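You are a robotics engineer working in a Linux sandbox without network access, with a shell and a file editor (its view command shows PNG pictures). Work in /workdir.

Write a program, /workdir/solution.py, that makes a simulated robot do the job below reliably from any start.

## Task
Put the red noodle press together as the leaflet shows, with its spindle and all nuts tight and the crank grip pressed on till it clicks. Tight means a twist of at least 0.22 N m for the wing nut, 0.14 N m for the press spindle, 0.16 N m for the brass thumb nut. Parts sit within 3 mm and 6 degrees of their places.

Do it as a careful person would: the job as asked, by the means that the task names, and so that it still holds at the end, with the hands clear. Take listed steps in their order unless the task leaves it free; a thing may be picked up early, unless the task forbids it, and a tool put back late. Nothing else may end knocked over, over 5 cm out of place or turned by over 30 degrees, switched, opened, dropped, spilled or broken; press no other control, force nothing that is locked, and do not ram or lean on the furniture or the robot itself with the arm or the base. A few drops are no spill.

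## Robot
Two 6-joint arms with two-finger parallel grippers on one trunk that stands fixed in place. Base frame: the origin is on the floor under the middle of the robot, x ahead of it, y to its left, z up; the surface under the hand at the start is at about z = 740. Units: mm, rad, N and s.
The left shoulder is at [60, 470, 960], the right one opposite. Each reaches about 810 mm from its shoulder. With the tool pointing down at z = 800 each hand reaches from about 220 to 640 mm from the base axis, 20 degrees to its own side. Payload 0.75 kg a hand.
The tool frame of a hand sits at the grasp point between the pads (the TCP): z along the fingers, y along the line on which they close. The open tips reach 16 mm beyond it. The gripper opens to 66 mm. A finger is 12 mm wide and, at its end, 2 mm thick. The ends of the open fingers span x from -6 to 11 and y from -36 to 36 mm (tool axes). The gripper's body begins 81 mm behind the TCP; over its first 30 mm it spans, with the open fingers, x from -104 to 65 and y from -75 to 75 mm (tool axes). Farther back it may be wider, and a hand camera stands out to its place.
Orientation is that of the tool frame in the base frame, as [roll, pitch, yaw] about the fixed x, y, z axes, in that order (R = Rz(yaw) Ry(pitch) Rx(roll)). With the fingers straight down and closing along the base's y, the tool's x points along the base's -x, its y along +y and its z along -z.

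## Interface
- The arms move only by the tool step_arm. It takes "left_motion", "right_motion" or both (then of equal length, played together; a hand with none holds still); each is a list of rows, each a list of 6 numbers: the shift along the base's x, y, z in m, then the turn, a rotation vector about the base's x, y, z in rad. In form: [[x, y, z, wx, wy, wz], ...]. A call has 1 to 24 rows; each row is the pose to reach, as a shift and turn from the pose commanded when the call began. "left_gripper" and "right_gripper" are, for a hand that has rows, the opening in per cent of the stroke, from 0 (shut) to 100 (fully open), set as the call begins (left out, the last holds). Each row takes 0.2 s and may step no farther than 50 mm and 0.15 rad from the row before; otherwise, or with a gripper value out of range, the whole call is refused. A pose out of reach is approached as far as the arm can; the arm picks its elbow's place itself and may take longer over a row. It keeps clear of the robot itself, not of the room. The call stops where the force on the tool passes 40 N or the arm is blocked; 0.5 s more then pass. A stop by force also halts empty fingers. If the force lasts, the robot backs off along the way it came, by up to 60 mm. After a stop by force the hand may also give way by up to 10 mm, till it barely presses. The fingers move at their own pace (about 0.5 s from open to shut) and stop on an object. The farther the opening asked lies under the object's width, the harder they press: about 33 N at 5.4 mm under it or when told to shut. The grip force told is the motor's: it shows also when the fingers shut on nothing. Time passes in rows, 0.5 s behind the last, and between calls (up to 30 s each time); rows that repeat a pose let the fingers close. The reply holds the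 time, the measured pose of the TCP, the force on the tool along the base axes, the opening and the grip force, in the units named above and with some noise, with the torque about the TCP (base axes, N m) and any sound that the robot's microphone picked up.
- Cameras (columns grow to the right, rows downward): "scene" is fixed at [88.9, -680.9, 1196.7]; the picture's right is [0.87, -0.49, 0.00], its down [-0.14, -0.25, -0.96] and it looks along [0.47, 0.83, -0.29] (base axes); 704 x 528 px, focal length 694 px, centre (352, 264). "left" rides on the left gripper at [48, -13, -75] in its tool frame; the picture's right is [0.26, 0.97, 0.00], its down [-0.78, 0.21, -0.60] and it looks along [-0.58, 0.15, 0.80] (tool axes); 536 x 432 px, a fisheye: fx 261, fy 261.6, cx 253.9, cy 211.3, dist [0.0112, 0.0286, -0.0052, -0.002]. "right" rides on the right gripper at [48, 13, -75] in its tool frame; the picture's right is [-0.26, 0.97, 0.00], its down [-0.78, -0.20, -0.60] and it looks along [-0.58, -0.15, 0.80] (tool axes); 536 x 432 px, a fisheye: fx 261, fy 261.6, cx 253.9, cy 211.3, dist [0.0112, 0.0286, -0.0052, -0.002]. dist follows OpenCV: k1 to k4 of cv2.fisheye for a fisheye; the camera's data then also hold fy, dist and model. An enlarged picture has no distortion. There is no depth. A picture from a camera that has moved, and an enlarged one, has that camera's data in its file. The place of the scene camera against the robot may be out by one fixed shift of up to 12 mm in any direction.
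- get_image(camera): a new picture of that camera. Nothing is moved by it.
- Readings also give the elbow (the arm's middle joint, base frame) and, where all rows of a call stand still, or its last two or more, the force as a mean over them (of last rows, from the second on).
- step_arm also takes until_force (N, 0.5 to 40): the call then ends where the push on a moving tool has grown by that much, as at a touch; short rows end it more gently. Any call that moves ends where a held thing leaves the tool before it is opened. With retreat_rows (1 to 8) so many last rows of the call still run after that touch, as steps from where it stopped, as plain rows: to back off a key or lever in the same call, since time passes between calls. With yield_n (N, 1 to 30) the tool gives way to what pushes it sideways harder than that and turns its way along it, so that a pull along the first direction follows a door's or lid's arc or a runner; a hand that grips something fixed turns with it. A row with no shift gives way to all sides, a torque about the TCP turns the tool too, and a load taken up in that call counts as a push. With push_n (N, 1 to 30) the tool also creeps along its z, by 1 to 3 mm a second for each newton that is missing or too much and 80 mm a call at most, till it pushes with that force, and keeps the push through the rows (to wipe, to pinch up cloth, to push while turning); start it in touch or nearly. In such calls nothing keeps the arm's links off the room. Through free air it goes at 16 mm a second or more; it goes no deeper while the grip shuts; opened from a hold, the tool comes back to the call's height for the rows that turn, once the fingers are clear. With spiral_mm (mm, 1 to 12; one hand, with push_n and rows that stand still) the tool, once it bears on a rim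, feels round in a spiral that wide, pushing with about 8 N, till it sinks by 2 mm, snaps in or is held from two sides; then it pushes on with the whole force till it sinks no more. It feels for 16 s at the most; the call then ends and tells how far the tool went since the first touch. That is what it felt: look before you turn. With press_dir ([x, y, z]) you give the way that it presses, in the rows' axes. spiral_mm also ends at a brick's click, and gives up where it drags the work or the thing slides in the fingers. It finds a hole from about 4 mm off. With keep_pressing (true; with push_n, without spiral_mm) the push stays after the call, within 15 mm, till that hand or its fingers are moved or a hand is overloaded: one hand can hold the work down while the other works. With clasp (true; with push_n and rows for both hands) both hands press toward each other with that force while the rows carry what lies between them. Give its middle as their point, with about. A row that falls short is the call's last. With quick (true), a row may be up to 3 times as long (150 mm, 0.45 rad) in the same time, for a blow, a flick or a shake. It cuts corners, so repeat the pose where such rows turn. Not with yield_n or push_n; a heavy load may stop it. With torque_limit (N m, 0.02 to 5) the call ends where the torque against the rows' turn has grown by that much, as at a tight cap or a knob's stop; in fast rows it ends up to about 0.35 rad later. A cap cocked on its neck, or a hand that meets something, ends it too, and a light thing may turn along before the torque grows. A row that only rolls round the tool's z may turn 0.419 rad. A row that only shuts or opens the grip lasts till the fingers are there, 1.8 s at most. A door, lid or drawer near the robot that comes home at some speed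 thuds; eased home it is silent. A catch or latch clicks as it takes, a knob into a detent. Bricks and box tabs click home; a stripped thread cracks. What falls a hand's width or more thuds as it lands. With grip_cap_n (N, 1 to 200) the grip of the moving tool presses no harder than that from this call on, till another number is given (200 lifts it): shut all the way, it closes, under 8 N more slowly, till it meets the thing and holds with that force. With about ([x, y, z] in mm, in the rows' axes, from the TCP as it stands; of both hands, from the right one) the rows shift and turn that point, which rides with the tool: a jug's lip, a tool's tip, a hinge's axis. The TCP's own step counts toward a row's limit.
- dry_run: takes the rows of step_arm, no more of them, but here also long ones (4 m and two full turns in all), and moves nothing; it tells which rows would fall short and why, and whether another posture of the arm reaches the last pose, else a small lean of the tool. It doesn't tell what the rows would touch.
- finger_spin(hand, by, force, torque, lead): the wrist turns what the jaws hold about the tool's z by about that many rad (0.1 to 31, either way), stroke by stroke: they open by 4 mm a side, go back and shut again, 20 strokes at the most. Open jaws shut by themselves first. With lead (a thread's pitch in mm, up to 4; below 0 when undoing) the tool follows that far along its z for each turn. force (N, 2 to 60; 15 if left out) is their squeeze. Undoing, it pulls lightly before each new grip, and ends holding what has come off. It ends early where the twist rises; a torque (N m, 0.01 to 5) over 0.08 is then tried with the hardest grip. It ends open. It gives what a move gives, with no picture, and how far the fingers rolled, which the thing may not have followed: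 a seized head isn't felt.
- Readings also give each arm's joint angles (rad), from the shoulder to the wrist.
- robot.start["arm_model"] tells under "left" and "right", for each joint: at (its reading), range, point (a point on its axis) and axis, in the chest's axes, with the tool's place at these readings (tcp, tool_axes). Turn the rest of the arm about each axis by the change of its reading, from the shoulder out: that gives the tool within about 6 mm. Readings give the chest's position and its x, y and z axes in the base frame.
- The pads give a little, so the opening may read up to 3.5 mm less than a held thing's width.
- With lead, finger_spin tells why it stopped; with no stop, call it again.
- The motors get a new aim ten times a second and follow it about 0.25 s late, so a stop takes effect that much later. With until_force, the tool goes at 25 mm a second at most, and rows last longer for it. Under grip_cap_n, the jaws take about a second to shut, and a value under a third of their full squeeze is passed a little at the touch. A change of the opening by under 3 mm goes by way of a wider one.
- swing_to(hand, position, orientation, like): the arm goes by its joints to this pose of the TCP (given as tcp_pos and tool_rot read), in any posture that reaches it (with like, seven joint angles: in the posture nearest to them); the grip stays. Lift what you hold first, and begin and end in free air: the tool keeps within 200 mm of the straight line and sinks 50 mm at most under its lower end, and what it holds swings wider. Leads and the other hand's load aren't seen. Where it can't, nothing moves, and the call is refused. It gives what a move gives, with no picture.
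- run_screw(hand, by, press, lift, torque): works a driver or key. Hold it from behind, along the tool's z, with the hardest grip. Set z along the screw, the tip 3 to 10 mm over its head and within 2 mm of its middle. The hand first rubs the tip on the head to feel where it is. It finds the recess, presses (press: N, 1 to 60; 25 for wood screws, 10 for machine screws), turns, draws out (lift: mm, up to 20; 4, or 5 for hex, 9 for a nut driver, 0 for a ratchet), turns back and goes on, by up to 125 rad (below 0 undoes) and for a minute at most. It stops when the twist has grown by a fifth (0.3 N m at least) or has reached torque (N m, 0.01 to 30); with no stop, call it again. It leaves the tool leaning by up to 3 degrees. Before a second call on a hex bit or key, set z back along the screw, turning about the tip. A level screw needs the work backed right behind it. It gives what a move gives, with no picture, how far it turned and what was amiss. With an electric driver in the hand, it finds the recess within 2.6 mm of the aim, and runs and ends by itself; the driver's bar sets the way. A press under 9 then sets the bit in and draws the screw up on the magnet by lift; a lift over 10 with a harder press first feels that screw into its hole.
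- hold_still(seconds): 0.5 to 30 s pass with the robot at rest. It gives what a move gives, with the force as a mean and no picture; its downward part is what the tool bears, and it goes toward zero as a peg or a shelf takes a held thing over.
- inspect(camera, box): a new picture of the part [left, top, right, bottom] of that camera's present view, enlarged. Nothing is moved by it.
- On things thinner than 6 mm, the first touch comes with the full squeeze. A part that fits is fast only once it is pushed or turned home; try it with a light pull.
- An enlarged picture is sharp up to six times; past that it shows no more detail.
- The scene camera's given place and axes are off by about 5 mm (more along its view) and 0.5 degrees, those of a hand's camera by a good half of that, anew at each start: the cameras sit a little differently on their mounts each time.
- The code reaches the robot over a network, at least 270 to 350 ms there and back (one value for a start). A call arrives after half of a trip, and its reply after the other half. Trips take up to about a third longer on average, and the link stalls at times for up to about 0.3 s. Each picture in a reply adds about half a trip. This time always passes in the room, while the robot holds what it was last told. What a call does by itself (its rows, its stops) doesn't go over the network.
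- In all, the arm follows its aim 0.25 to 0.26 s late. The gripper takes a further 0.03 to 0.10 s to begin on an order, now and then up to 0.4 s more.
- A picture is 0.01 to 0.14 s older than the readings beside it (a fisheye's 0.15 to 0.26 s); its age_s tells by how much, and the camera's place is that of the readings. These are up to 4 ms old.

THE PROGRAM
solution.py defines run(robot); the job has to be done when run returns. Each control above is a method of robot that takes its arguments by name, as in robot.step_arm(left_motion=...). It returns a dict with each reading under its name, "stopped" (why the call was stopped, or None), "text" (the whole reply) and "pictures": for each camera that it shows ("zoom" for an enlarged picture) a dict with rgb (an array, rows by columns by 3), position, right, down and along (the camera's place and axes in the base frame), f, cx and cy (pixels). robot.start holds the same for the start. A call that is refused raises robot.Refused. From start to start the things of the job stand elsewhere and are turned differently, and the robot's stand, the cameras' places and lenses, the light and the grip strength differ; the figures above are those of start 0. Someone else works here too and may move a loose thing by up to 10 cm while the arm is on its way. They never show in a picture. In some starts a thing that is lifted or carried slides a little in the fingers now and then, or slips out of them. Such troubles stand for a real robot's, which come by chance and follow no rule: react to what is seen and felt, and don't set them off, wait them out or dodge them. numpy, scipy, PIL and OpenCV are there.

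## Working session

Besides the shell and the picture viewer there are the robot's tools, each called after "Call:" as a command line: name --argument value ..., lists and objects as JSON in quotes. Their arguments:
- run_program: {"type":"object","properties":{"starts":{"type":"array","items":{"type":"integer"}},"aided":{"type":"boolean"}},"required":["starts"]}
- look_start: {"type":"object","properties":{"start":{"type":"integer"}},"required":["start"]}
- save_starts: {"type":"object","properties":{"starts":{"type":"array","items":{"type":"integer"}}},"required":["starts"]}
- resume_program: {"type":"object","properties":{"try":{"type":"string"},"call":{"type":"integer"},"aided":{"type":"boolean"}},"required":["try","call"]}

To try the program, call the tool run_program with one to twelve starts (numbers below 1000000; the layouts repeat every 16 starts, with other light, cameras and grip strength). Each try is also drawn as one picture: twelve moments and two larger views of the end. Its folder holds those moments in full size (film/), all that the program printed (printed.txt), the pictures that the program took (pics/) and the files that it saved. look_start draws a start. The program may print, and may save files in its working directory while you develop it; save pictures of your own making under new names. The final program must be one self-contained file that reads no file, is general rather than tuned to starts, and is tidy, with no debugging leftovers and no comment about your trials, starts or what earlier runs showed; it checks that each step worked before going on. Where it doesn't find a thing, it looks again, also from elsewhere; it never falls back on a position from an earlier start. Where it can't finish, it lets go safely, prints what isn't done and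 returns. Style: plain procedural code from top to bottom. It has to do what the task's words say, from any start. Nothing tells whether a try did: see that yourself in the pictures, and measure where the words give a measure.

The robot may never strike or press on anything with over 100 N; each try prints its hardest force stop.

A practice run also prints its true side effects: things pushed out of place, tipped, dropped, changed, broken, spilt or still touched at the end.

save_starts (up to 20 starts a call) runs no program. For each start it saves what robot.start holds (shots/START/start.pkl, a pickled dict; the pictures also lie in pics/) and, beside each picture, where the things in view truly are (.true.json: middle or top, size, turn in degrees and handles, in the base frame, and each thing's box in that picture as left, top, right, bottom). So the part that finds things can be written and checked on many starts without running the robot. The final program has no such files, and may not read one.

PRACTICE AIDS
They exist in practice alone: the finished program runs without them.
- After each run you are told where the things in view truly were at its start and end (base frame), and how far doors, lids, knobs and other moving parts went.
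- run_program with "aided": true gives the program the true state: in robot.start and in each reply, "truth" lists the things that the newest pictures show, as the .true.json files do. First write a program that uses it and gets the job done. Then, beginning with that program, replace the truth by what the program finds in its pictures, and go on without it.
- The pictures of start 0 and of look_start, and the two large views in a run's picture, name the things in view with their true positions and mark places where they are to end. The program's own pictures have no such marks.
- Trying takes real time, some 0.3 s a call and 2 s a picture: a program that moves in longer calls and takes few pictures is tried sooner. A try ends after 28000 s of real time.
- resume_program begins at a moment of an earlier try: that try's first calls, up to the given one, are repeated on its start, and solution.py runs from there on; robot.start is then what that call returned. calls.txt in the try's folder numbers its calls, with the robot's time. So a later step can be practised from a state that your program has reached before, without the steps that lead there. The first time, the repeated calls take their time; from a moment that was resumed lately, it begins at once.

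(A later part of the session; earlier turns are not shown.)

```bash
cd /workdir; cat src/j_handle.py src/k_screw.py
```

```text
# ---------------------------------------------------------------- taking parts and putting them in place

def freedom_of(kind, pose, shift, lean, spin):
    """Rows of freedom for a part: shifts along the base axes, leans and, unless it is round, its spin."""
    rows = np.zeros((6, 6))
    rows[:3, :3], rows[3:, 3:] = np.diag(np.ones(3) * shift), (pose[:3, :3] * (lean, lean, spin * (kind in PERIODS))).T
    return rows[rows.any(1)]


def sight_part(job, arm, name):
    """Find a part on the table from close by; False if it isn't where it was."""
    kind, pose = kind_of(name), job["things"][name]
    view = photograph(job, arm, rim_of(kind, pose), 28)
    screens = view["fingers"] + [body for body in bodies_of(job, [name]) if length((body[1] - pose)[:3, 3]) < 150]
    pivot = carry(pose, GRIPS[kind][0])
    freedom = freedom_of(kind, pose, (3, 3, 1.2), 0.03 if kind == "spindle" or lean_of(pose) > 0.03 else 0.003, 0.1)
    motion, share, _ = locate(view, [(SHAPES[kind], pose)], pivot, freedom, screens, 4)
    if share > 0.42:
        job["things"][name] = motion @ pose
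    else:
        job["misses"].append((kind, pose))
    return share > 0.42


def set_grip(job, arm, opening):
    go(job, arm, [], opening, wait=1)


def holding(arm):
    return -5 < arm["opening"] - arm["pinch"][1] < 3


def levelled(pose, point):
    """The pose set upright about the given point of its own."""
    turn = turning(2, yaw_of(pose))
    return shifted(turn, carry(pose, point) - carry(turn, point))


def take(job, move):
    """Pick a part up with the grip of this move."""
    name, arm, (spot, _, opening, _) = move["name"], move["arm"], move["pinch"]
    kind, job["move"] = kind_of(name), move

    def grip_on(pose):
        return (levelled(pose, spot) if standing(pose) else pose) @ move["grip"]

    travel(job, arm, drawn_back(grip_on(job["things"][name])), opening)
    if not sight_part(job, arm, name):
        raise Setback("the %s was no longer where it had been" % kind)
    goal, arm["pinch"] = grip_on(job["things"][name]), move["pinch"]
    glide(job, arm, drawn_back(goal, 0.3), 8.0)
    glide(job, arm, drawn_back(goal, 0.12), 4.0)
    settle(job, arm, goal, 0.9)
    held = inverse(tool_now(arm)) @ job["things"][name]
    set_grip(job, arm, 0)
    if not holding(arm):
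        raise Setback("the fingers closed to %.0f mm on the %s" % (arm["opening"], kind))
    held[1, 3] -= carry(held, spot)[1]
    del job["things"][name]
    arm["load"] = (name, held)
    glide(job, arm, shifted(goal, lift_for(name) * UP), 8.0)


def sight_load(job, arm, view):
    """Find how the held part sits in the fingers."""
    name, held = arm["load"]
    kind, tool = kind_of(name), tool_now(arm)
    pose, pivot = tool @ held, carry(tool, TIP - 4 * UP)
    results = []
    for doubt in (1, 4):
        rows = np.diag([0.8 * doubt, 0.5, 0.8 * doubt, 0.012, 0.025 * doubt, 0.012])
        freedom = np.c_[rows[:, :3] @ tool[:3, :3].T, rows[:, 3:] @ tool[:3, :3].T]
        if kind in ("wing nut", "spindle", "wheel", "thumb nut"):
            freedom = np.r_[freedom, [np.r_[0, 0, 0, 0.05 * pose[:3, 2]]]]
        results.append(locate(view, [(SHAPES[kind], pose)], pivot, freedom, view["fingers"] + press_bodies(job)))
        if results[0][1] > 0.55:
            break
    motion, share, _ = max(results, key=lambda result: result[1])
    if share < 0.33:
        raise Setback("the %s isn't seen in the fingers" % kind)
    arm["load"] = (name, inverse(tool) @ motion @ pose)


def look_at_load(job, arm):
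    sight_load(job, arm, photograph(job, arm, rim_of(kind_of(arm["load"][0]), tool_now(arm) @ arm["load"][1])))


def sight_press(job, view, pivot, screens):
    """The small motion that takes the press from where it is thought to be to where this view shows it."""
    motion, share, _ = locate(view, press_bodies(job), pivot, np.diag([2.0] * 3 + [0.005] * 3), view["fingers"] + screens)
    return motion if share > 0.4 else np.eye(4)


def aim_load(job, arm, seat):
    """Look at the held part and the press together; returns the tool's pose that puts the part in its seat."""
    name = arm["load"][0]
    kind, mouth = kind_of(name), seat[:3, 3] + SEATS[name][2] * UP
    points = np.r_[rim_of(kind, tool_now(arm) @ arm["load"][1]), ball_points(mouth, 42)]
    view = photograph(job, arm, points, 5)
    sight_load(job, arm, view)
    screens, mate = [(SHAPES[kind], tool_now(arm) @ arm["load"][1])], SEATS[name][0]
    motion = sight_press(job, view, mouth, screens)
    if mate != "stand":
        screens += view["fingers"] + [(body, motion @ pose) for body, pose in press_bodies(job, mate)]
        finer, share, _ = locate(view, [(SHAPES[mate], motion @ job["things"][mate])], mouth,
                                 freedom_of(mate, seat, (0.8, 0.8, 0.3), 0, 0.03), screens)
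        motion = finer @ motion if share > 0.45 else motion
    return motion @ seat @ inverse(arm["load"][1])


def height_above(arm, goal):
    origin = arm["load"][1][:3, 3]
    return (carry(tool_now(arm), origin) - carry(goal, origin))[2]


def lower(job, arm, goal, start, end):
    """Lower the held part from one height above its seat to another; returns by how much it stays behind."""
    top = shifted(goal, start * UP)
    go(job, arm, straight(arm, top, shifted(goal, end * UP), 3.0), since=joints_for(arm, top))
    return height_above(arm, goal) - end


def feel_round(job, arm, goal, height, radius):
    """Circle with a light push, so that the part drops in where it fits; returns by how much it stays behind."""
    angles = np.linspace(0, 4 * np.pi, 22)
    circling = radius * np.sin(np.linspace(0, np.pi, 22))[:, None] ** 0.5 * np.c_[np.cos(angles), np.sin(angles), 0 * angles]
    path = joints_for(arm, shifted(goal, np.nan_to_num(circling) + height * UP))
    go(job, arm, path, since=path[0])
    return height_above(arm, goal) - height


def insert(job, arm, goal, depth):
    """Let the held part down by the depth, to where it should come to rest; False if it sticks on the way."""
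    origin = arm["load"][1][:3, 3]
    searches = ((1.2, 0), (1.2, -8), (1.2, 16), (2.5, -8)) if arm["load"][0] == "wheel" else ((1.5, 0), (3.0, 0))
    glide(job, arm, shifted(goal, (depth + 7) * UP), 4.0)
    settle(job, arm, shifted(goal, (depth + 3) * UP), 0.6, origin)
    heights = np.r_[depth + 3, np.arange(depth - 9, 0, -14), -4]
    for start, stop in zip(heights, heights[1:]):
        behind, allowed = lower(job, arm, goal, start, stop), 6.3 if stop > 0 else 7.3
        for radius, degrees in searches:
            if behind > allowed:
                goal = about(carry(goal, origin), turn=degrees * DEG * UP) @ goal
                behind = feel_round(job, arm, goal, stop, radius)
        if behind > allowed:
            return False
    return True


def press_on(job, arm, goal):
    """Bear down on the held crank grip, a little harder each time, till it clicks; then ease off and open."""
    joints, force = joints_for(arm, shifted(goal, -4 * UP)), 0
    while not clicked(job) and force < 10:
        force += 2
        go(job, arm, [joints] * 2, since=joints, push=(force - 1, force))
    go(job, arm, [joints_now(arm)] * 2, GRIPS["crank grip"][1] + 9, since=joints_now(arm), push=(force / 2, 0))


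def clicked(job):
    return max(job["heard"].rfind("snap"), job["heard"].rfind("click")) > job["heard"].rfind("pop")


def draw_back(job, arm):
    """Draw the hand back from a grip, or lift its load, as far as the arm reaches."""
    tool = tool_now(arm)
    path = straight(arm, tool, shifted(tool, 20 * UP) if arm["load"] else drawn_back(tool), 8.0)
    if in_range(path[0]):
        go(job, arm, path[np.cumprod(in_range(path)) > 0])


def let_go(job, arm):
    """Open the fingers and draw the hand back."""
    name, held = arm["load"]
    job["things"][name], arm["load"] = tool_now(arm) @ held, None
    set_grip(job, arm, arm["pinch"][1] + 9)
    draw_back(job, arm)


def put_down(job, arm, pose):
    """Set the held part down on the table."""
    name = arm["load"][0]
    travel(job, arm, shifted(pose @ inverse(arm["load"][1]), lift_for(name) * UP))
    look_at_load(job, arm)
    goal = pose @ inverse(arm["load"][1])
    if name != "spindle" or not standing(pose):
        settle(job, arm, shifted(goal, 5 * UP), 1.0, arm["load"][1][:3, 3])
        lower(job, arm, goal, 5, -1.5)
    elif not insert(job, arm, goal, 45):
        raise Setback("the spindle doesn't go back into its block")
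    let_go(job, arm)
    left = job["things"][name]
    job["things"][name] = upright(*left[:2, 3], pose[2, 3], yaw_of(left)) if standing(pose) else pose


def sight_seated(job, arm, name):
    """Find a part that was left on the press, where it was let go or in its seat; False if it isn't seen there."""
    kind, left = kind_of(name), job["things"][name]
    home = upright(*seat_of(job, name)[:3, 3], yaw_of(left))
    view = photograph(job, arm, np.r_[rim_of(kind, left), ball_points(home[:3, 3], 55)], 5)
    motion = sight_press(job, view, home[:3, 3], [(SHAPES[kind], left)])
    screens, results = view["fingers"] + [(body, motion @ place) for body, place in press_bodies(job)], []
    for pose in (left, motion @ home):
        freedom = freedom_of(kind, pose, (1, 1, 2), 0.02, 0.005 if kind in THREADS else 0.05)
        change, share, _ = locate(view, [(SHAPES[kind], pose)], pose[:3, 3], freedom, screens)
        results.append((share, inverse(motion) @ change @ pose))
    share, pose = max(results, key=lambda result: result[0])
    job["things"][name] = pose if share > 0.4 else left
    return share > 0.4


def seated(job, name):
    """Whether the part, as last seen, is down in its seat; that guides all parts but the sieve, which has a stop."""
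    gap = inverse(seat_of(job, name)) @ job["things"][name]
    return (length(gap[:2, 3]) < 4.5 and abs(gap[2, 3]) < 2.4 and lean_of(gap) < 4.5 * DEG
            and (name != "sieve" or (gap[0, 3] > -0.5 and abs(yaw_of(gap)) < 4 * DEG))
            and (name != "crank grip" or clicked(job)))


def slide_in(job, arm, seat):
    """Bring the held sieve in under the platform and slide it between the rails up to their stop."""
    ahead, loose = seat[:3, 0], bodies_of(job, ["stand"])
    starts = [far for far in (80, 60, 40) if distance_to(loose, rim_of("sieve", seat) - far * ahead + 26 * UP).min() > 5]
    travel(job, arm, shifted(seat @ inverse(arm["load"][1]), 26 * UP - max(starts, default=20) * ahead))
    goal = aim_load(job, arm, seat)
    slide = max([far for far in (40, 25, 12) if distance_to(loose, rim_of("sieve", seat) - far * ahead).min() > 5], default=6)
    settle(job, arm, shifted(goal, 11 * UP - slide * ahead), 0.7, arm["load"][1][:3, 3])
    glide(job, arm, shifted(goal, 2.5 * UP - slide * ahead), 4.0)
    short, beyond = shifted(goal, 2 * UP - 6 * ahead), shifted(goal, 5 * ahead - UP)
    settle(job, arm, short, 0.9, arm["load"][1][:3, 3], 3)
    go(job, arm, straight(arm, short, beyond, 2.0), since=joints_for(arm, short))


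def fit_part(job, arm, seat):
    """Bring the held part over its seat and let it down as far as it goes freely; returns the tool's pose there."""
    name = arm["load"][0]
    rest = THREADS[kind_of(name)][1] if kind_of(name) in THREADS else CATCH * (name == "crank grip")
    depth = SEATS[name][2] - rest
    travel(job, arm, shifted(seat @ inverse(arm["load"][1]), (rest + depth + 14) * UP))
    for _ in range(3):
        goal = shifted(aim_load(job, arm, seat), rest * UP)
        if insert(job, arm, goal, depth):
            return goal
        glide(job, arm, shifted(goal, (depth + 8) * UP), 5.0)
    raise Setback("the %s doesn't go into its seat" % kind_of(name))


# ---------------------------------------------------------------- screwing
# The arms can't bring a hand straight above the press, so a slanting hand swings round the screw's axis.

SWING_STEP = 5 * DEG


def turning_grip(kind, axis, azimuth, tilt):
    """The tool's pose for a stroke; the fingers reach a little farther than for carrying."""
    ahead = np.stack(np.broadcast_arrays(np.cos(azimuth), np.sin(azimuth), 0), -1)
    return shifted(grip_pose(GRIPS[kind][0], azimuth, tilt), axis + (6 if kind == "wing nut" else 2) * ahead)


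def stroke_opening(kind):
    return 50 if kind == "wing nut" else GRIPS[kind][1] + 12


def stroke_ranges(job, name):
    """For each hand that reaches the part, its longest clockwise stroke: (tilt, first azimuth, span)."""
    kind, ranges = kind_of(name), {}
    azimuths = np.arange(0, 2 * np.pi, SWING_STEP)
    ends = [turning_grip(kind, axis, azimuths[:, None], TILTS)
            for axis in (seat_of(job, name)[:3, 3], job["things"][name][:3, 3] + 5 * UP)]
    ends.append(drawn_back(ends[1]))
    for hand, arm in job["arms"].items():
        stretched = joints_for(arm, np.stack(ends))[..., 2].min(0) < 0.82
        costs = way_costs(job, arm, ends, stroke_opening(kind), bodies_of(job, [name]), np.where(stretched, np.inf, 0))
        room = stroke_room(costs, 28)
        side, tilt = np.unravel_index((room - 6 * (TILTS - GRIPS[kind][3]) ** 2).argmax(), room.shape)
        if room[side, tilt] > 2:
            ranges[hand] = (TILTS[tilt], azimuths[side], room[side, tilt] * SWING_STEP)
    if not ranges:
        raise Setback("no hand can turn the %s" % kind)
    return ranges


def choose_stroke(ranges, wings, snug, busy):
    """The (hand, azimuth, span) that turns the part farthest; pads on the wings' tips hold only a free nut."""
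    strokes = []
    for hand, (_, first, span) in ranges.items():
        for delay in np.arange(0, span - 0.1, SWING_STEP):
            lag = 0 if wings is None else (wings - first + delay + 20 * DEG) % np.pi - 20 * DEG
            gain = span - delay - snug * max(22 * DEG - lag, 0)
            penalty = 9 * (lag > 100 * DEG) + snug * 3 * (lag > 65 * DEG or gain < 0.15)
            penalty += (hand != busy) * (0.3 if wings is None else 1.2)
            strokes.append((gain - penalty, hand, first - delay, span - delay))
    return max(strokes)[1:]


def swing(arm, start, axis, angle, sink):
    """The joints on the tool's way clockwise round an upright axis, sinking as it goes."""
    shares = np.linspace(0, 1, int(abs(angle) / 0.13) + 2)
    return joints_for(arm, np.array([about(axis, -sink * share * UP, -angle * share * UP) @ start for share in shares]))


def turn(job, arm, kind, start, axis, angle, opening=None):
    """Turn what the fingers hold, or will hold when shut; returns the tool's new goal."""
    path = swing(arm, start, axis, angle, THREADS[kind][0] * angle / (2 * np.pi))
    go(job, arm, path[1:], opening, wait=int(opening is not None), since=path[0])
    return tool_at(arm, path[-1])


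def reach_round(job, arm, kind, goal, axis):
    """Take the open hand round the part to where the next stroke begins."""
    angle = wrap(yaw_of(goal @ inverse(tool_now(arm))) - 0.3) + 0.3
    path = swing(arm, goal, axis, angle, 0)[::-1]
    raised = joints_for(arm, shifted(tool_at(arm, path), 4 * UP))
    go(job, arm, np.r_[raised[:-1], path[-1:]], stroke_opening(kind), wait=1)


def change_hands(job, before, arm, kind, goal):
    """Take the hand that was at the part away, and bring this one to the goal."""
    set_grip(job, before, stroke_opening(kind))
    draw_back(job, before)
    travel(job, arm, drawn_back(goal), stroke_opening(kind))
    glide(job, arm, drawn_back(goal, 0.25), 8.0)


def sight_on_thread(job, arm, name, pose):
    """The pose of a part on its thread as this hand's camera shows it."""
    kind = kind_of(name)
    marks = rim_of(kind, pose)
    view = photograph(job, arm, marks[marks[:, 2] > carry(pose, GRIPS[kind][0])[2] - 25], 20)
    screens, pivot = view["fingers"] + press_bodies(job), carry(pose, GRIPS[kind][0])
    likeliest = best_yaw([view], SHAPES[kind], pose, PERIODS[kind], screens)
    results = []
    for trial in likeliest @ turning(2, np.arange(0, PERIODS[kind] - 0.1, np.pi / 6)):
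        motion, share, _ = locate(view, [(SHAPES[kind], trial)], pivot, freedom_of(kind, trial, 1.2, 0.003, 0.12), screens)
        results.append((share, motion @ trial))
        if share > 0.53:
            break
    share, pose = max(results, key=lambda result: result[0])
    if share < 0.35:
        raise Setback("the %s isn't seen on its thread" % kind)
    return levelled(pose, GRIPS[kind][0])


def twist_home(job, arm, kind, goal, axis, span):
    """Turn a wing nut in small steps while the pads hold it; True once the twist is well over what is asked."""
    count, widest = int(span / (10 * DEG)) + 1, 0
    for step in range(count):
        goal = turn(job, arm, kind, goal, axis, span / count, None if step else 0)
        widest = max(widest, arm["opening"])
        if arm["moment"][2] > 0.52:
            return True
        if arm["opening"] < widest - 1.2 and widest > 30 and arm["moment"][2] > 0.2:
            break
    return False


def screw_down(job, arm, name):
    """Turn a part that sits on its thread, stroke by stroke, till it is tight."""
    kind, pose, ranges = kind_of(name), job["things"][name], stroke_ranges(job, name)
    winged, (pitch, _) = kind == "wing nut", THREADS[kind]
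    hand, twists, stance = choose_stroke(ranges, None, False, arm["hand"])[0], [], None
    for _ in range(70):
        if hand != stance:
            goal = turning_grip(kind, pose[:3, 3], ranges[hand][1], ranges[hand][0])
            change_hands(job, arm, job["arms"][hand], kind, goal)
            arm, stance = job["arms"][hand], hand
        else:
            reach_round(job, arm, kind, turning_grip(kind, pose[:3, 3], ranges[hand][1], ranges[hand][0]), pose[:3, 3])
        pose = job["things"][name] = sight_on_thread(job, arm, name, pose)
        left = (pose - seat_of(job, name))[2, 3]
        hand, azimuth, span = choose_stroke(ranges, yaw_of(pose) if winged else None, winged and left < 2.2, hand)
        if hand != stance:
            continue
        goal = turning_grip(kind, pose[:3, 3], azimuth, ranges[hand][0])
        if azimuth != ranges[hand][1]:
            reach_round(job, arm, kind, goal, pose[:3, 3])
        if length((tool_now(arm) - goal)[:3, 3]) > 2:
            settle(job, arm, goal, 1.6)
        if winged and left < 2.2:
            if twist_home(job, arm, kind, goal, pose[:3, 3], span):
                break
        else:
            turn(job, arm, kind, goal, pose[:3, 3], span, 0)
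            twists.append(arm["moment"][2])
            idle = np.median(twists[:-3]) if len(twists) > 7 else 0.08
            if not winged and left < 3.5 and len(twists) > 2 and min(twists[-3:]) > min(idle, 0.15) + 0.13:
                break
        pose = shifted(pose, -min(pitch * span / (2 * np.pi), max(left, 0)) * UP)
    else:
        raise Setback("the %s doesn't get tight" % kind)
    set_grip(job, arm, stroke_opening(kind))
    job["things"][name] = sight_on_thread(job, arm, name, pose)
    draw_back(job, arm)


def start_thread(job, arm, goal):
    """Give the held part its first turn under a light push, and leave it on its thread."""
    name, held = arm["load"]
    kind, axis, start = kind_of(name), (goal @ held)[:3, 3], shifted(goal, -4 * UP)
    path = swing(arm, start, axis, 2.0, 0)
    free = in_range(path) & (path[:, 2] > 0.8) & (clearance(job, arm, path, GRIPS[kind][1], bodies_of(job)) > 1)
    free &= joints_for(arm, drawn_back(tool_at(arm, path)))[:, 2] > 0.7
    span = 2.0 * (np.cumprod(free[1:]).sum()) / (len(path) - 1)
    if span:
        turn(job, arm, kind, start, axis, span)
    job["things"][name], arm["load"] = upright(*axis, yaw_of(tool_now(arm) @ held)), None
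```

```bash
cd /workdir; cat src/l_rake.py src/b_shapes.py; cat dev.py devsrc/full.py build.sh
```

```text
# ---------------------------------------------------------------- making room
# Behind the stand the fingers don't reach the table, but the spindle, held as a stick, does.

# Where the stick can be set into a part to drag it, and the room it has there; other parts are pushed.
HOOKS = {"ring": ([(0, 0, 1.5)], 16), "sieve": ([(0, 0, 7)], 26),
         "wheel": ([(18.6 * a, 18.6 * b, 1.5) for a, b in SQUARE], 7)}
PUSH_GAP = 8.0
RAKE_WAYS = turning(2, AZIMUTHS[::3] + 5 * DEG)[:, :3, 0]
# The stick's tip goes ahead, so that it tips nothing over; it may also lean aside, at a cost.
LEANS = np.array([(8, 0, 0), (8, 20, 0.4), (8, -20, 0.4), (24, 0, 0.5), (22, 22, 0.8), (22, -22, 0.8)])
STICK_LEANS = np.array([[frame(turn=(ahead * np.cross(way, UP) + aside * way) * DEG) for ahead, aside, _ in LEANS]
                        for way in RAKE_WAYS])


def without(job, *names):
    return {**job, "things": {name: pose for name, pose in job["things"].items() if name not in names}}


def in_its_turn(job, name):
    """The job with just those loose things on the table that will be there when this part is due."""
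    things = {"spindle": shifted(job["things"]["block"], 4 * UP), **job["things"]}
    return without({**job, "things": things}, *PARTS[len(job["fitted"]):PARTS.index(name)])


def taking_cost(job, name):
    kind, pose, job = kind_of(name), job["things"][name], in_its_turn(job, name)
    return min(table_costs(job, arm, name, pose, pinch, TILTS if standing(pose) else ANY_TILTS).min()
               for pinch in [main_pinch(kind)] + PINCHES.get(kind, []) for arm in job["arms"].values())


def handy(job, name):
    """Whether a hand can take the part up from the table with some room to spare."""
    return taking_cost(job, name) < 3.2


def openness(job, name, spot):
    """From how many sides a hand could take the part up at this spot."""
    (middle, _, opening, _), job = GRIPS[kind_of(name)], in_its_turn(job, name)
    grips = shifted(grip_pose(middle * UP, AZIMUTHS[:, None], TILTS[4:7]), spot * (1, 1, 0) + TABLE * UP)
    costs = [way_costs(job, arm, [grips, drawn_back(grips)], opening, bodies_of(job, [name])) for arm in job["arms"].values()]
    return np.interp(np.min(costs, 2), (1.2, 2.5), (1, 0)).sum(1).max()


def stick_starts(kind, pose):
    """Where the stick's tip may come down (choice, way, 3), and how far it goes before the part moves."""
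    if kind in HOOKS:
        return carry(pose, HOOKS[kind][0])[:, None] + 0 * RAKE_WAYS, HOOKS[kind][1]
    middle = carry(pose, middle_of(SHAPES[kind])) * (1, 1, 0) + (TABLE + 1.5) * UP
    rim = rim_of(kind, pose) - middle
    behind = np.where(abs(np.cross(RAKE_WAYS[:, None], rim)[..., 2]) < 12, -RAKE_WAYS @ rim.T, 0).max(1)
    return (middle - (behind[:, None] + 5 + PUSH_GAP) * RAKE_WAYS)[None], PUSH_GAP


def rake_strokes(job, arm, name, pose, held, run):
    """(cost, the part's shift, the tool's poses) for each way in which this hand can rake the part so far."""
    kind, others = kind_of(name), bodies_of(job, [name, "spindle"])
    shifts, (starts, gap), rim = RAKE_WAYS * run, stick_starts(kind, pose), rim_of(kind, pose)
    rims = rim + np.multiply.outer((0, 0.5, 1), shifts)[:, :, None]
    x, y, _ = np.moveaxis(carry(inverse(job["things"]["stand"]), rims), -1, 0)
    room = np.minimum.reduce([distance_to(others, rims, 20.0), 170 - x, x + 285, 290 - abs(y)]).min(-1)
    ends, rise = starts + shifts + gap * RAKE_WAYS, (rim[:, 2].max() - TABLE + 14) * UP
    tips = np.stack([starts + rise, starts, ends, ends + rise - 4 * RAKE_WAYS])[..., None, None, :]
    sticks = tips[1:3] + np.arange(5, 100, 10)[:, None] * STICK_LEANS[:, :, None, :3, 2]
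    free = (distance_to(others, sticks, 11.0).min((0, -1)) > 10) & (room.min(0) > min(room[0, 0] - 0.5, 5))[:, None]
    turns = turning(2, np.arctan2(*(pose[:3, 3] - arm["shoulder"])[1::-1]) + np.arange(-6, 7) * 10 * DEG)
    poses = shifted(STICK_LEANS[:, :, None] @ turns @ turning(2, -yaw_of(inverse(held))) @ inverse(held), tips + UP)
    costs = np.where(free, LEANS[:, 2], np.inf)[..., None] + np.zeros(len(turns))
    costs += way_costs(job, arm, list(poses), GRIPS["spindle"][1], others + [(SHAPES[kind], pose)], costs)
    best = [np.unravel_index(costs[:, way].argmin(), costs[:, way].shape) for way in range(len(shifts))]
    return [(costs[choice, way, lean, side] + 3 / max(room[2, way], 2), shifts[way], poses[:, choice, way, lean, side])
            for way, (choice, lean, side) in enumerate(best) if np.isfinite(costs[choice, way, lean, side])]


def stick_moves(job):
    """For each hand that can, the move that takes the spindle from its block with the flattest grip, and back."""
    pose, pinch, moves = levelled(job["things"]["spindle"], 0 * UP), main_pinch("spindle"), {}
    for hand, arm in job["arms"].items():
        for tilt, costs in zip(TILTS, table_costs(job, arm, "spindle", pose, pinch).T):
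            if costs.min() < 1.5:
                moves[hand] = {"name": "spindle", "arm": arm, "pinch": pinch, "pose": pose, "final": False,
                               "grip": grip_pose(pinch[0], AZIMUTHS[costs.argmin()], tilt)}
    return moves


def plan_rake(job, name, moves, busy=None):
    """Search for the cheapest series of strokes to an open place; returns the first one's move, with its poses."""
    start, seen, sides, best = job["things"][name], set(), {}, {"cost": np.inf}
    longest = 48 if kind_of(name) in HOOKS else 21 + GRIPS[kind_of(name)][1] / 2
    queue = [(3.0 * (hand != busy), 0 * UP, hand, None) for hand in moves]
    while queue and len(seen) < 250:
        cost, shift, hand, first = queue.pop(np.argmin([entry[0] for entry in queue]))
        cell = tuple(np.rint(shift[:2] / 14))
        if cost >= best["cost"] or (cell, hand) in seen:
            continue
        seen.add((cell, hand))
        if cell not in sides:
            sides[cell] = openness(job, name, start[:3, 3] + shift)
        if first and sides[cell] > sides[0, 0] + 0.5:
            best = cheapest([best, {**first, "cost": cost + 0.4 * max(6 - sides[cell], 0) ** 2}])
        if sides[cell] < 6 or not first:
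            queue += [(cost + 3, shift, other, first) for other in moves if other != hand]
            queue += [(cost + toll, shift + step, hand, first or {**moves[hand], "stroke": poses, "shift": step})
                      for run in (longest, 0.6 * longest, 0.35 * longest)[:1 if first else 3] for toll, step, poses in rake_strokes(
                          job, moves[hand]["arm"], name, shifted(start, shift), inverse(moves[hand]["grip"]), run)]
    return best


def follow(job, arm, name, shift):
    """Find the raked part anew, which should have gone by this shift."""
    expected, views, side = shifted(job["things"][name], shift), [], np.sign(arm["shoulder"][1])
    x, y = expected[:2, 3]
    for elevation, swing in ((0.95, -0.5), (0.8, -0.8), (1.1, 0.0)):
        job["things"][name] = expected
        view = view_from(job, arm, np.array([x, y, TABLE]), 240, elevation, side * swing, spread=0.4)
        views += [view] if view else []
        del job["things"][name]
        search(job, [name], views, table_grid(x - 70, x + 70, y - 70, y + 70, 4.0), len(views) > 1)
        if name in job["things"]:
            return
    raise Setback("the %s isn't seen where it was raked" % kind_of(name))


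def rake(job, name, move):
    """Take the spindle and drag or push the part with it, for as long as this hand is the best for it."""
    arm, moves, shift = move["arm"], stick_moves(job), 0 * UP
    take(job, move)
    for _ in range(10):
        follow(job, arm, name, shift)
        if taking_cost(job, name) < (3.2 if openness(job, name, job["things"][name][:3, 3]) > 4 else 1.1):
            break
        plan = plan_rake(job, name, moves, arm["hand"])
        if plan.get("arm") is not arm:
            break
        travel(job, arm, plan["stroke"][0])
        look_at_load(job, arm)
        tip, shift = arm["load"][1][:3, 3], plan["shift"]
        slip = carry(plan["stroke"][1], inverse(move["grip"])[:3, 3]) - carry(plan["stroke"][1], tip)
        _, start, end, above = shifted(plan["stroke"], slip)
        glide(job, arm, shifted(start, 5 * UP), 6.0)
        settle(job, arm, start, 1.2, tip, 3)
        go(job, arm, np.r_[straight(arm, start, end, 5.0), straight(arm, end, above, 8.0)])


def ready(job, name):
    """Whether the part is handy and, if it is the next one, has a good way to its seat."""
    return handy(job, name) and (name != PARTS[len(job["fitted"])] or plan_move(job, name)["cost"] < 10)


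def raking_move(job, name):
    if name == "spindle" or "spindle" in job["fitted"] or "spindle" not in job["things"] or handy(job, name):
        return cheapest([])
    return plan_rake(job, name, stick_moves(job))


def make_room(job, name):
    """Take up a neighbour that is in the part's way, or rake the part out; False if neither would help."""
    if "spindle" in job["things"] and "spindle" not in job["fitted"] and not standing(job["things"]["spindle"]):
        best = aside_move(job, "spindle")
    else:
        best = raking_move(job, name)
    spots = np.array([job["things"][name][:3, 3]] + [job["things"]["stand"][:3, 3]] * (name == "sieve"))
    for other in PARTS[len(job["fitted"]):]:
        if other in job["things"] and other not in (name, "spindle") and length(spots - job["things"][other][:3, 3]).min() < 170:
            trial = without(job, other)
            cost = 3 + (0 if ready(trial, name) else raking_move(trial, name)["cost"])
            if cost < best["cost"]:
                move = aside_move(job, other)
                best = {**move, "cost": cost} if np.isfinite(move["cost"]) else best
    if "stroke" in best:
        rake(job, name, best)
    elif np.isfinite(best["cost"]):
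        take(job, best)
    return np.isfinite(best["cost"])


# ---------------------------------------------------------------- shapes
# A shape holds its edges (points and tangents), its round flanks and bulges, whose outline
# depends on the view, convex solids that hide what lies behind them, and blocks to keep
# clear of (middle, half sizes and the radius by which they are widened sideways).

def shape(*pieces):
    body = {key: [item for piece in pieces for item in piece.get(key, [])]
            for key in ("edges", "flanks", "bulges", "solids", "blocks")}
    if body["blocks"]:
        blocks = np.array(body["blocks"])
        halves = blocks[:, 3:6] + blocks[:, 6:] * (1, 1, 0)
        body["bounds"] = np.array([(blocks[:, :3] - halves).min(0), (blocks[:, :3] + halves).max(0)])
    return body


def solid(corners):
    planes = ConvexHull(corners).equations
    return planes[np.unique(planes.round(4), axis=0, return_index=True)[1]]


def circle(radius, z, x=0.0, y=0.0, lobes=0.0):
    """A level circle; with lobes its radius swells by that share eight times round."""
    angle = np.linspace(0, 2 * np.pi, int(8 * radius) + 8, endpoint=False)
    ring = radius * (1 + lobes * np.cos(8 * angle)) * np.exp(1j * angle)
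    step = (np.roll(ring, -1) - np.roll(ring, 1)) / 2
    return {"edges": [np.c_[x + ring.real, y + ring.imag, z + 0 * angle, step.real, step.imag, 0 * angle]]}


def line(start, end):
    start, end = np.array(start, float), np.array(end, float)
    count = int(length(end - start) + 0.37) + 1
    share = (np.arange(count)[:, None] + 0.5) / count
    return {"edges": [np.c_[start + share * (end - start), np.tile((end - start) / count, (count, 1))]]}


def lathe(profile, x=0.0, y=0.0, rims=None):
    """A turned body from (radius, z) pairs; rims lists the pairs that show as edges."""
    pieces = [circle(*profile[i], x, y) for i in (range(len(profile)) if rims is None else rims)]
    ring = np.exp(2j * np.pi * np.arange(16) / 16)
    for (r0, z0), (r1, z1) in zip(profile, profile[1:]):
        if z1 > z0:
            corners = [(x + r * c.real, y + r * c.imag, z) for r, z in ((r0, z0), (r1, z1)) for c in ring]
            pieces.append({"flanks": [(x, y, r0, z0, r1, z1)], "solids": [solid(corners)],
                           "blocks": [(x, y, (z0 + z1) / 2, 0, 0, (z1 - z0) / 2, max(r0, r1))]})
    return shape(*pieces)


def prism(outline, z0, z1, pose=np.eye(4)):
    low, high = (carry(pose, [(x, y, z) for x, y in outline]) for z in (z0, z1))
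    lines = [line(a, b) for ring in (low, high) for a, b in zip(ring, np.roll(ring, 1, 0))]
    lines += [line(a, b) for a, b in zip(low, high)]
    corners = np.r_[low, high]
    block = np.r_[(corners.max(0) + corners.min(0)) / 2, np.ptp(corners, axis=0) / 2, 0]
    return shape({"solids": [solid(corners)], "blocks": [block]}, *lines)


def hoop(inner, outer, z0, z1):
    """A flat ring, open in the middle."""
    turns = np.exp(2j * np.pi * np.arange(17) / 16)
    sectors = [solid([(r * c.real, r * c.imag, z) for r in (inner + 0.6, outer) for c in pair for z in (z0, z1)])
               for pair in zip(turns, turns[1:])]
    return shape({**lathe([(outer, z0), (outer, z1)]), "solids": sectors}, circle(inner, z0), circle(inner, z1))


def box(x0, x1, y0, y1, z0, z1):
    return prism([(x0, y0), (x1, y0), (x1, y1), (x0, y1)], z0, z1)


import pickle,glob,json,sys,time
for f in sorted(glob.glob('/workdir/src/[a-y]_*.py')): exec(compile(open(f).read(),f,'exec'))
np.set_printoptions(suppress=True,linewidth=200,precision=2)
def draw(view,bodies,others=(),im=None,col=(0,255,0),scale=2,gamma=0.8):
    if im is None: im=cv2.resize((255*(view['rgb'][:,:,::-1]/255.)**gamma).astype(np.uint8),None,fx=scale,fy=scale,interpolation=cv2.INTER_CUBIC)
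    if bodies:
        P,T=visible_edges(view,bodies,others,count=700)
        for u in (project(view,P)+0.5)*scale-0.5: cv2.circle(im,tuple(int(round(a*4)) for a in u),3,col,-1,cv2.LINE_AA,2)
    return im
def sheet(ims,cols,path='/tmp/a.png',width=1600):
    h=max(i.shape[0] for i in ims); w=max(i.shape[1] for i in ims); W=np.zeros((h*((len(ims)+cols-1)//cols),w*cols,3),np.uint8)
    for k,i in enumerate(ims): W[k//cols*h:k//cols*h+i.shape[0],k%cols*w:k%cols*w+i.shape[1]]=i
    if W.shape[1]>width: W=cv2.resize(W,None,fx=width/W.shape[1],fy=width/W.shape[1],interpolation=cv2.INTER_AREA)
    cv2.imwrite(path,W)
def loadpic(p):
    c=json.load(open(p[:-4]+'.json')); c={k:(np.array(v) if isinstance(v,list) else v) for k,v in c.items()}; c['rgb']=cv2.imread(p)[:,:,::-1].copy(); return prepare(c)
def load_views(run):
    t=pickle.load(open(run+'/trace.pkl','rb')); files=[f for f in sorted(glob.glob(run+'/pics/*.png'),key=lambda f:int(f.split('/')[-1].split('_')[0])) if '/000_' not in f]
    vs=[v for v in t['views'] if v['call']>0 and not (abs(v['f']-694)<25 and 'hand' not in v and v['cx']==352)]
    assert len(vs)==len(files),(len(vs),len(files))
    out=[]
    for v,f in zip(vs,files):
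        v=dict(v); v['rgb']=cv2.imread(f)[:,:,::-1].copy(); v['tone']=cv2.GaussianBlur(v['rgb'].astype(np.float32)+25,(0,0),0.9); v['file']=f; out.append(v)
    return out
def load_job(run,name): return pickle.load(open(run+'/job_%s.pkl'%name,'rb'))['job']
def truth_of(start):
    T={}
    for f in glob.glob('/workdir/shots/%d/pics/*.true.json'%(start%16)):
        for t in json.load(open(f))['things']: T[(t['name'],tuple(t['centre']))]=t
    out={}
    for t in T.values():
        k=[k for k in ('sieve','noodle die','ring','barrel','piston','cross head','wing nut','spindle','wheel','thumb nut','crank grip','tub') if k in t['name']]
        if not k: continue
        k=k[0].replace('noodle ',''); out.setdefault(k,[]).append(t)
    return out
def true_job(start):
    job=load_job('/workdir/runs/008_start17','cal'); tr=truth_of(start); T=job['things']={}
    for arm in job['arms'].values(): arm['offsets']=np.zeros(6)
    sp=tr['spindle'][0]['centre']; T['stand']=upright(sp[0]+60.5,sp[1]+195.2,TABLE); T['block']=upright(sp[0],sp[1],TABLE)
    for k,l in tr.items():
        for i,t in enumerate(l):
            if k=='tub': continue
            yaw=(t['yaw']+(90 if k in('sieve','cross head') else 0))*DEG
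            T[k+(' %d'%(i+1) if k=='wing nut' else '')]=upright(*t['centre'][:2],TABLE+4*(k=='spindle'),yaw)@frame((26.5*(k=='sieve'),0,0))
    for i,(x,y) in enumerate([(x,y) for x in(-180,-85,10) for y in (-304,-392)]): T['tub %d'%i]=T['stand']@frame((x,y,0))
    job['headroom']=40
    return job
def run_views(run,lo=0,hi=10**9):
    "views of a (resumed) run, by call number"
    t=pickle.load(open(run+'/trace.pkl','rb')); out={}
    files=[f for f in sorted(glob.glob(run+'/pics/*.json'),key=lambda f:int(f.split('/')[-1].split('_')[0])) if '/000_' not in f and 'scene' not in f and 'true' not in f]
    meta=[json.load(open(f)) for f in files]; k=0
    for v in [v for v in t['views'] if v['call']>0 and 'hand' in v]:
        while not (abs(meta[k]['f']-v['f'])<0.2 and abs(meta[k]['cx']-v['cx'])<0.2 and length(np.array(meta[k]['position'])-v['position'])<0.3): k+=1
        f=files[k][:-5]+'.png'; k+=1
        if lo<=v['call']<=hi:
            v=dict(v); v['rgb']=cv2.imread(f)[:,:,::-1].copy(); v['tone']=cv2.GaussianBlur(v['rgb'].astype(np.float32)+25,(0,0),0.9); v['file']=f; out[v['call']]=v
    return out
def refine(make,params,items,steps,rounds=2,free=(1,1,1,0.01,0.01,0.05),pivot=(0,0,0)):
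    "items: [view,pose,screens]; coordinate search on the shape's numbers"
    def score(p,keep=False):
        body=make(**p); tot=[]
        for it in items:
            m,s,_=fit(it[0],[(body,it[1])],carry(it[1],pivot),np.diag(free),it[2],(8,4,3)); tot.append(s)
            if keep: it[1]=m@it[1]
        return np.mean(tot) if not keep else np.round(tot,2)
    print('start',score(params,True))
    for r in range(rounds):
        for k,st in steps.items():
            c=[(score({**params,k:params[k]+d*st/(1+r)}),params[k]+d*st/(1+r)) for d in (-2,-1,0,1,2)]
            params[k]=round(max(c)[1],2); score(params,True)
        print(params,score(params,True),flush=True)
    return make(**params)
_survey = survey
def survey(job):
    _survey(job)
    log({k: r1(np.r_[p[:2, 3], yaw_of(p) / DEG]) for k, p in job["things"].items()})
    dump(job, "survey")
def main(robot):
    t = time.process_time(); _run(robot); log("END cpu", time.process_time() - t)
run = guarded(main)
#!/bin/bash
# ./build.sh            -> final solution.py
# ./build.sh devmain.py -> solution.py with the logging harness and that main
cd /workdir
if [ -z "$1" ]; then cat src/[a-y]_*.py > solution.py; else cat src/[a-y]_*.py devsrc/harness.py "$1" > solution.py; fi
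python3 -c "import ast;ast.parse(open('solution.py').read())" && wc -l solution.py
```

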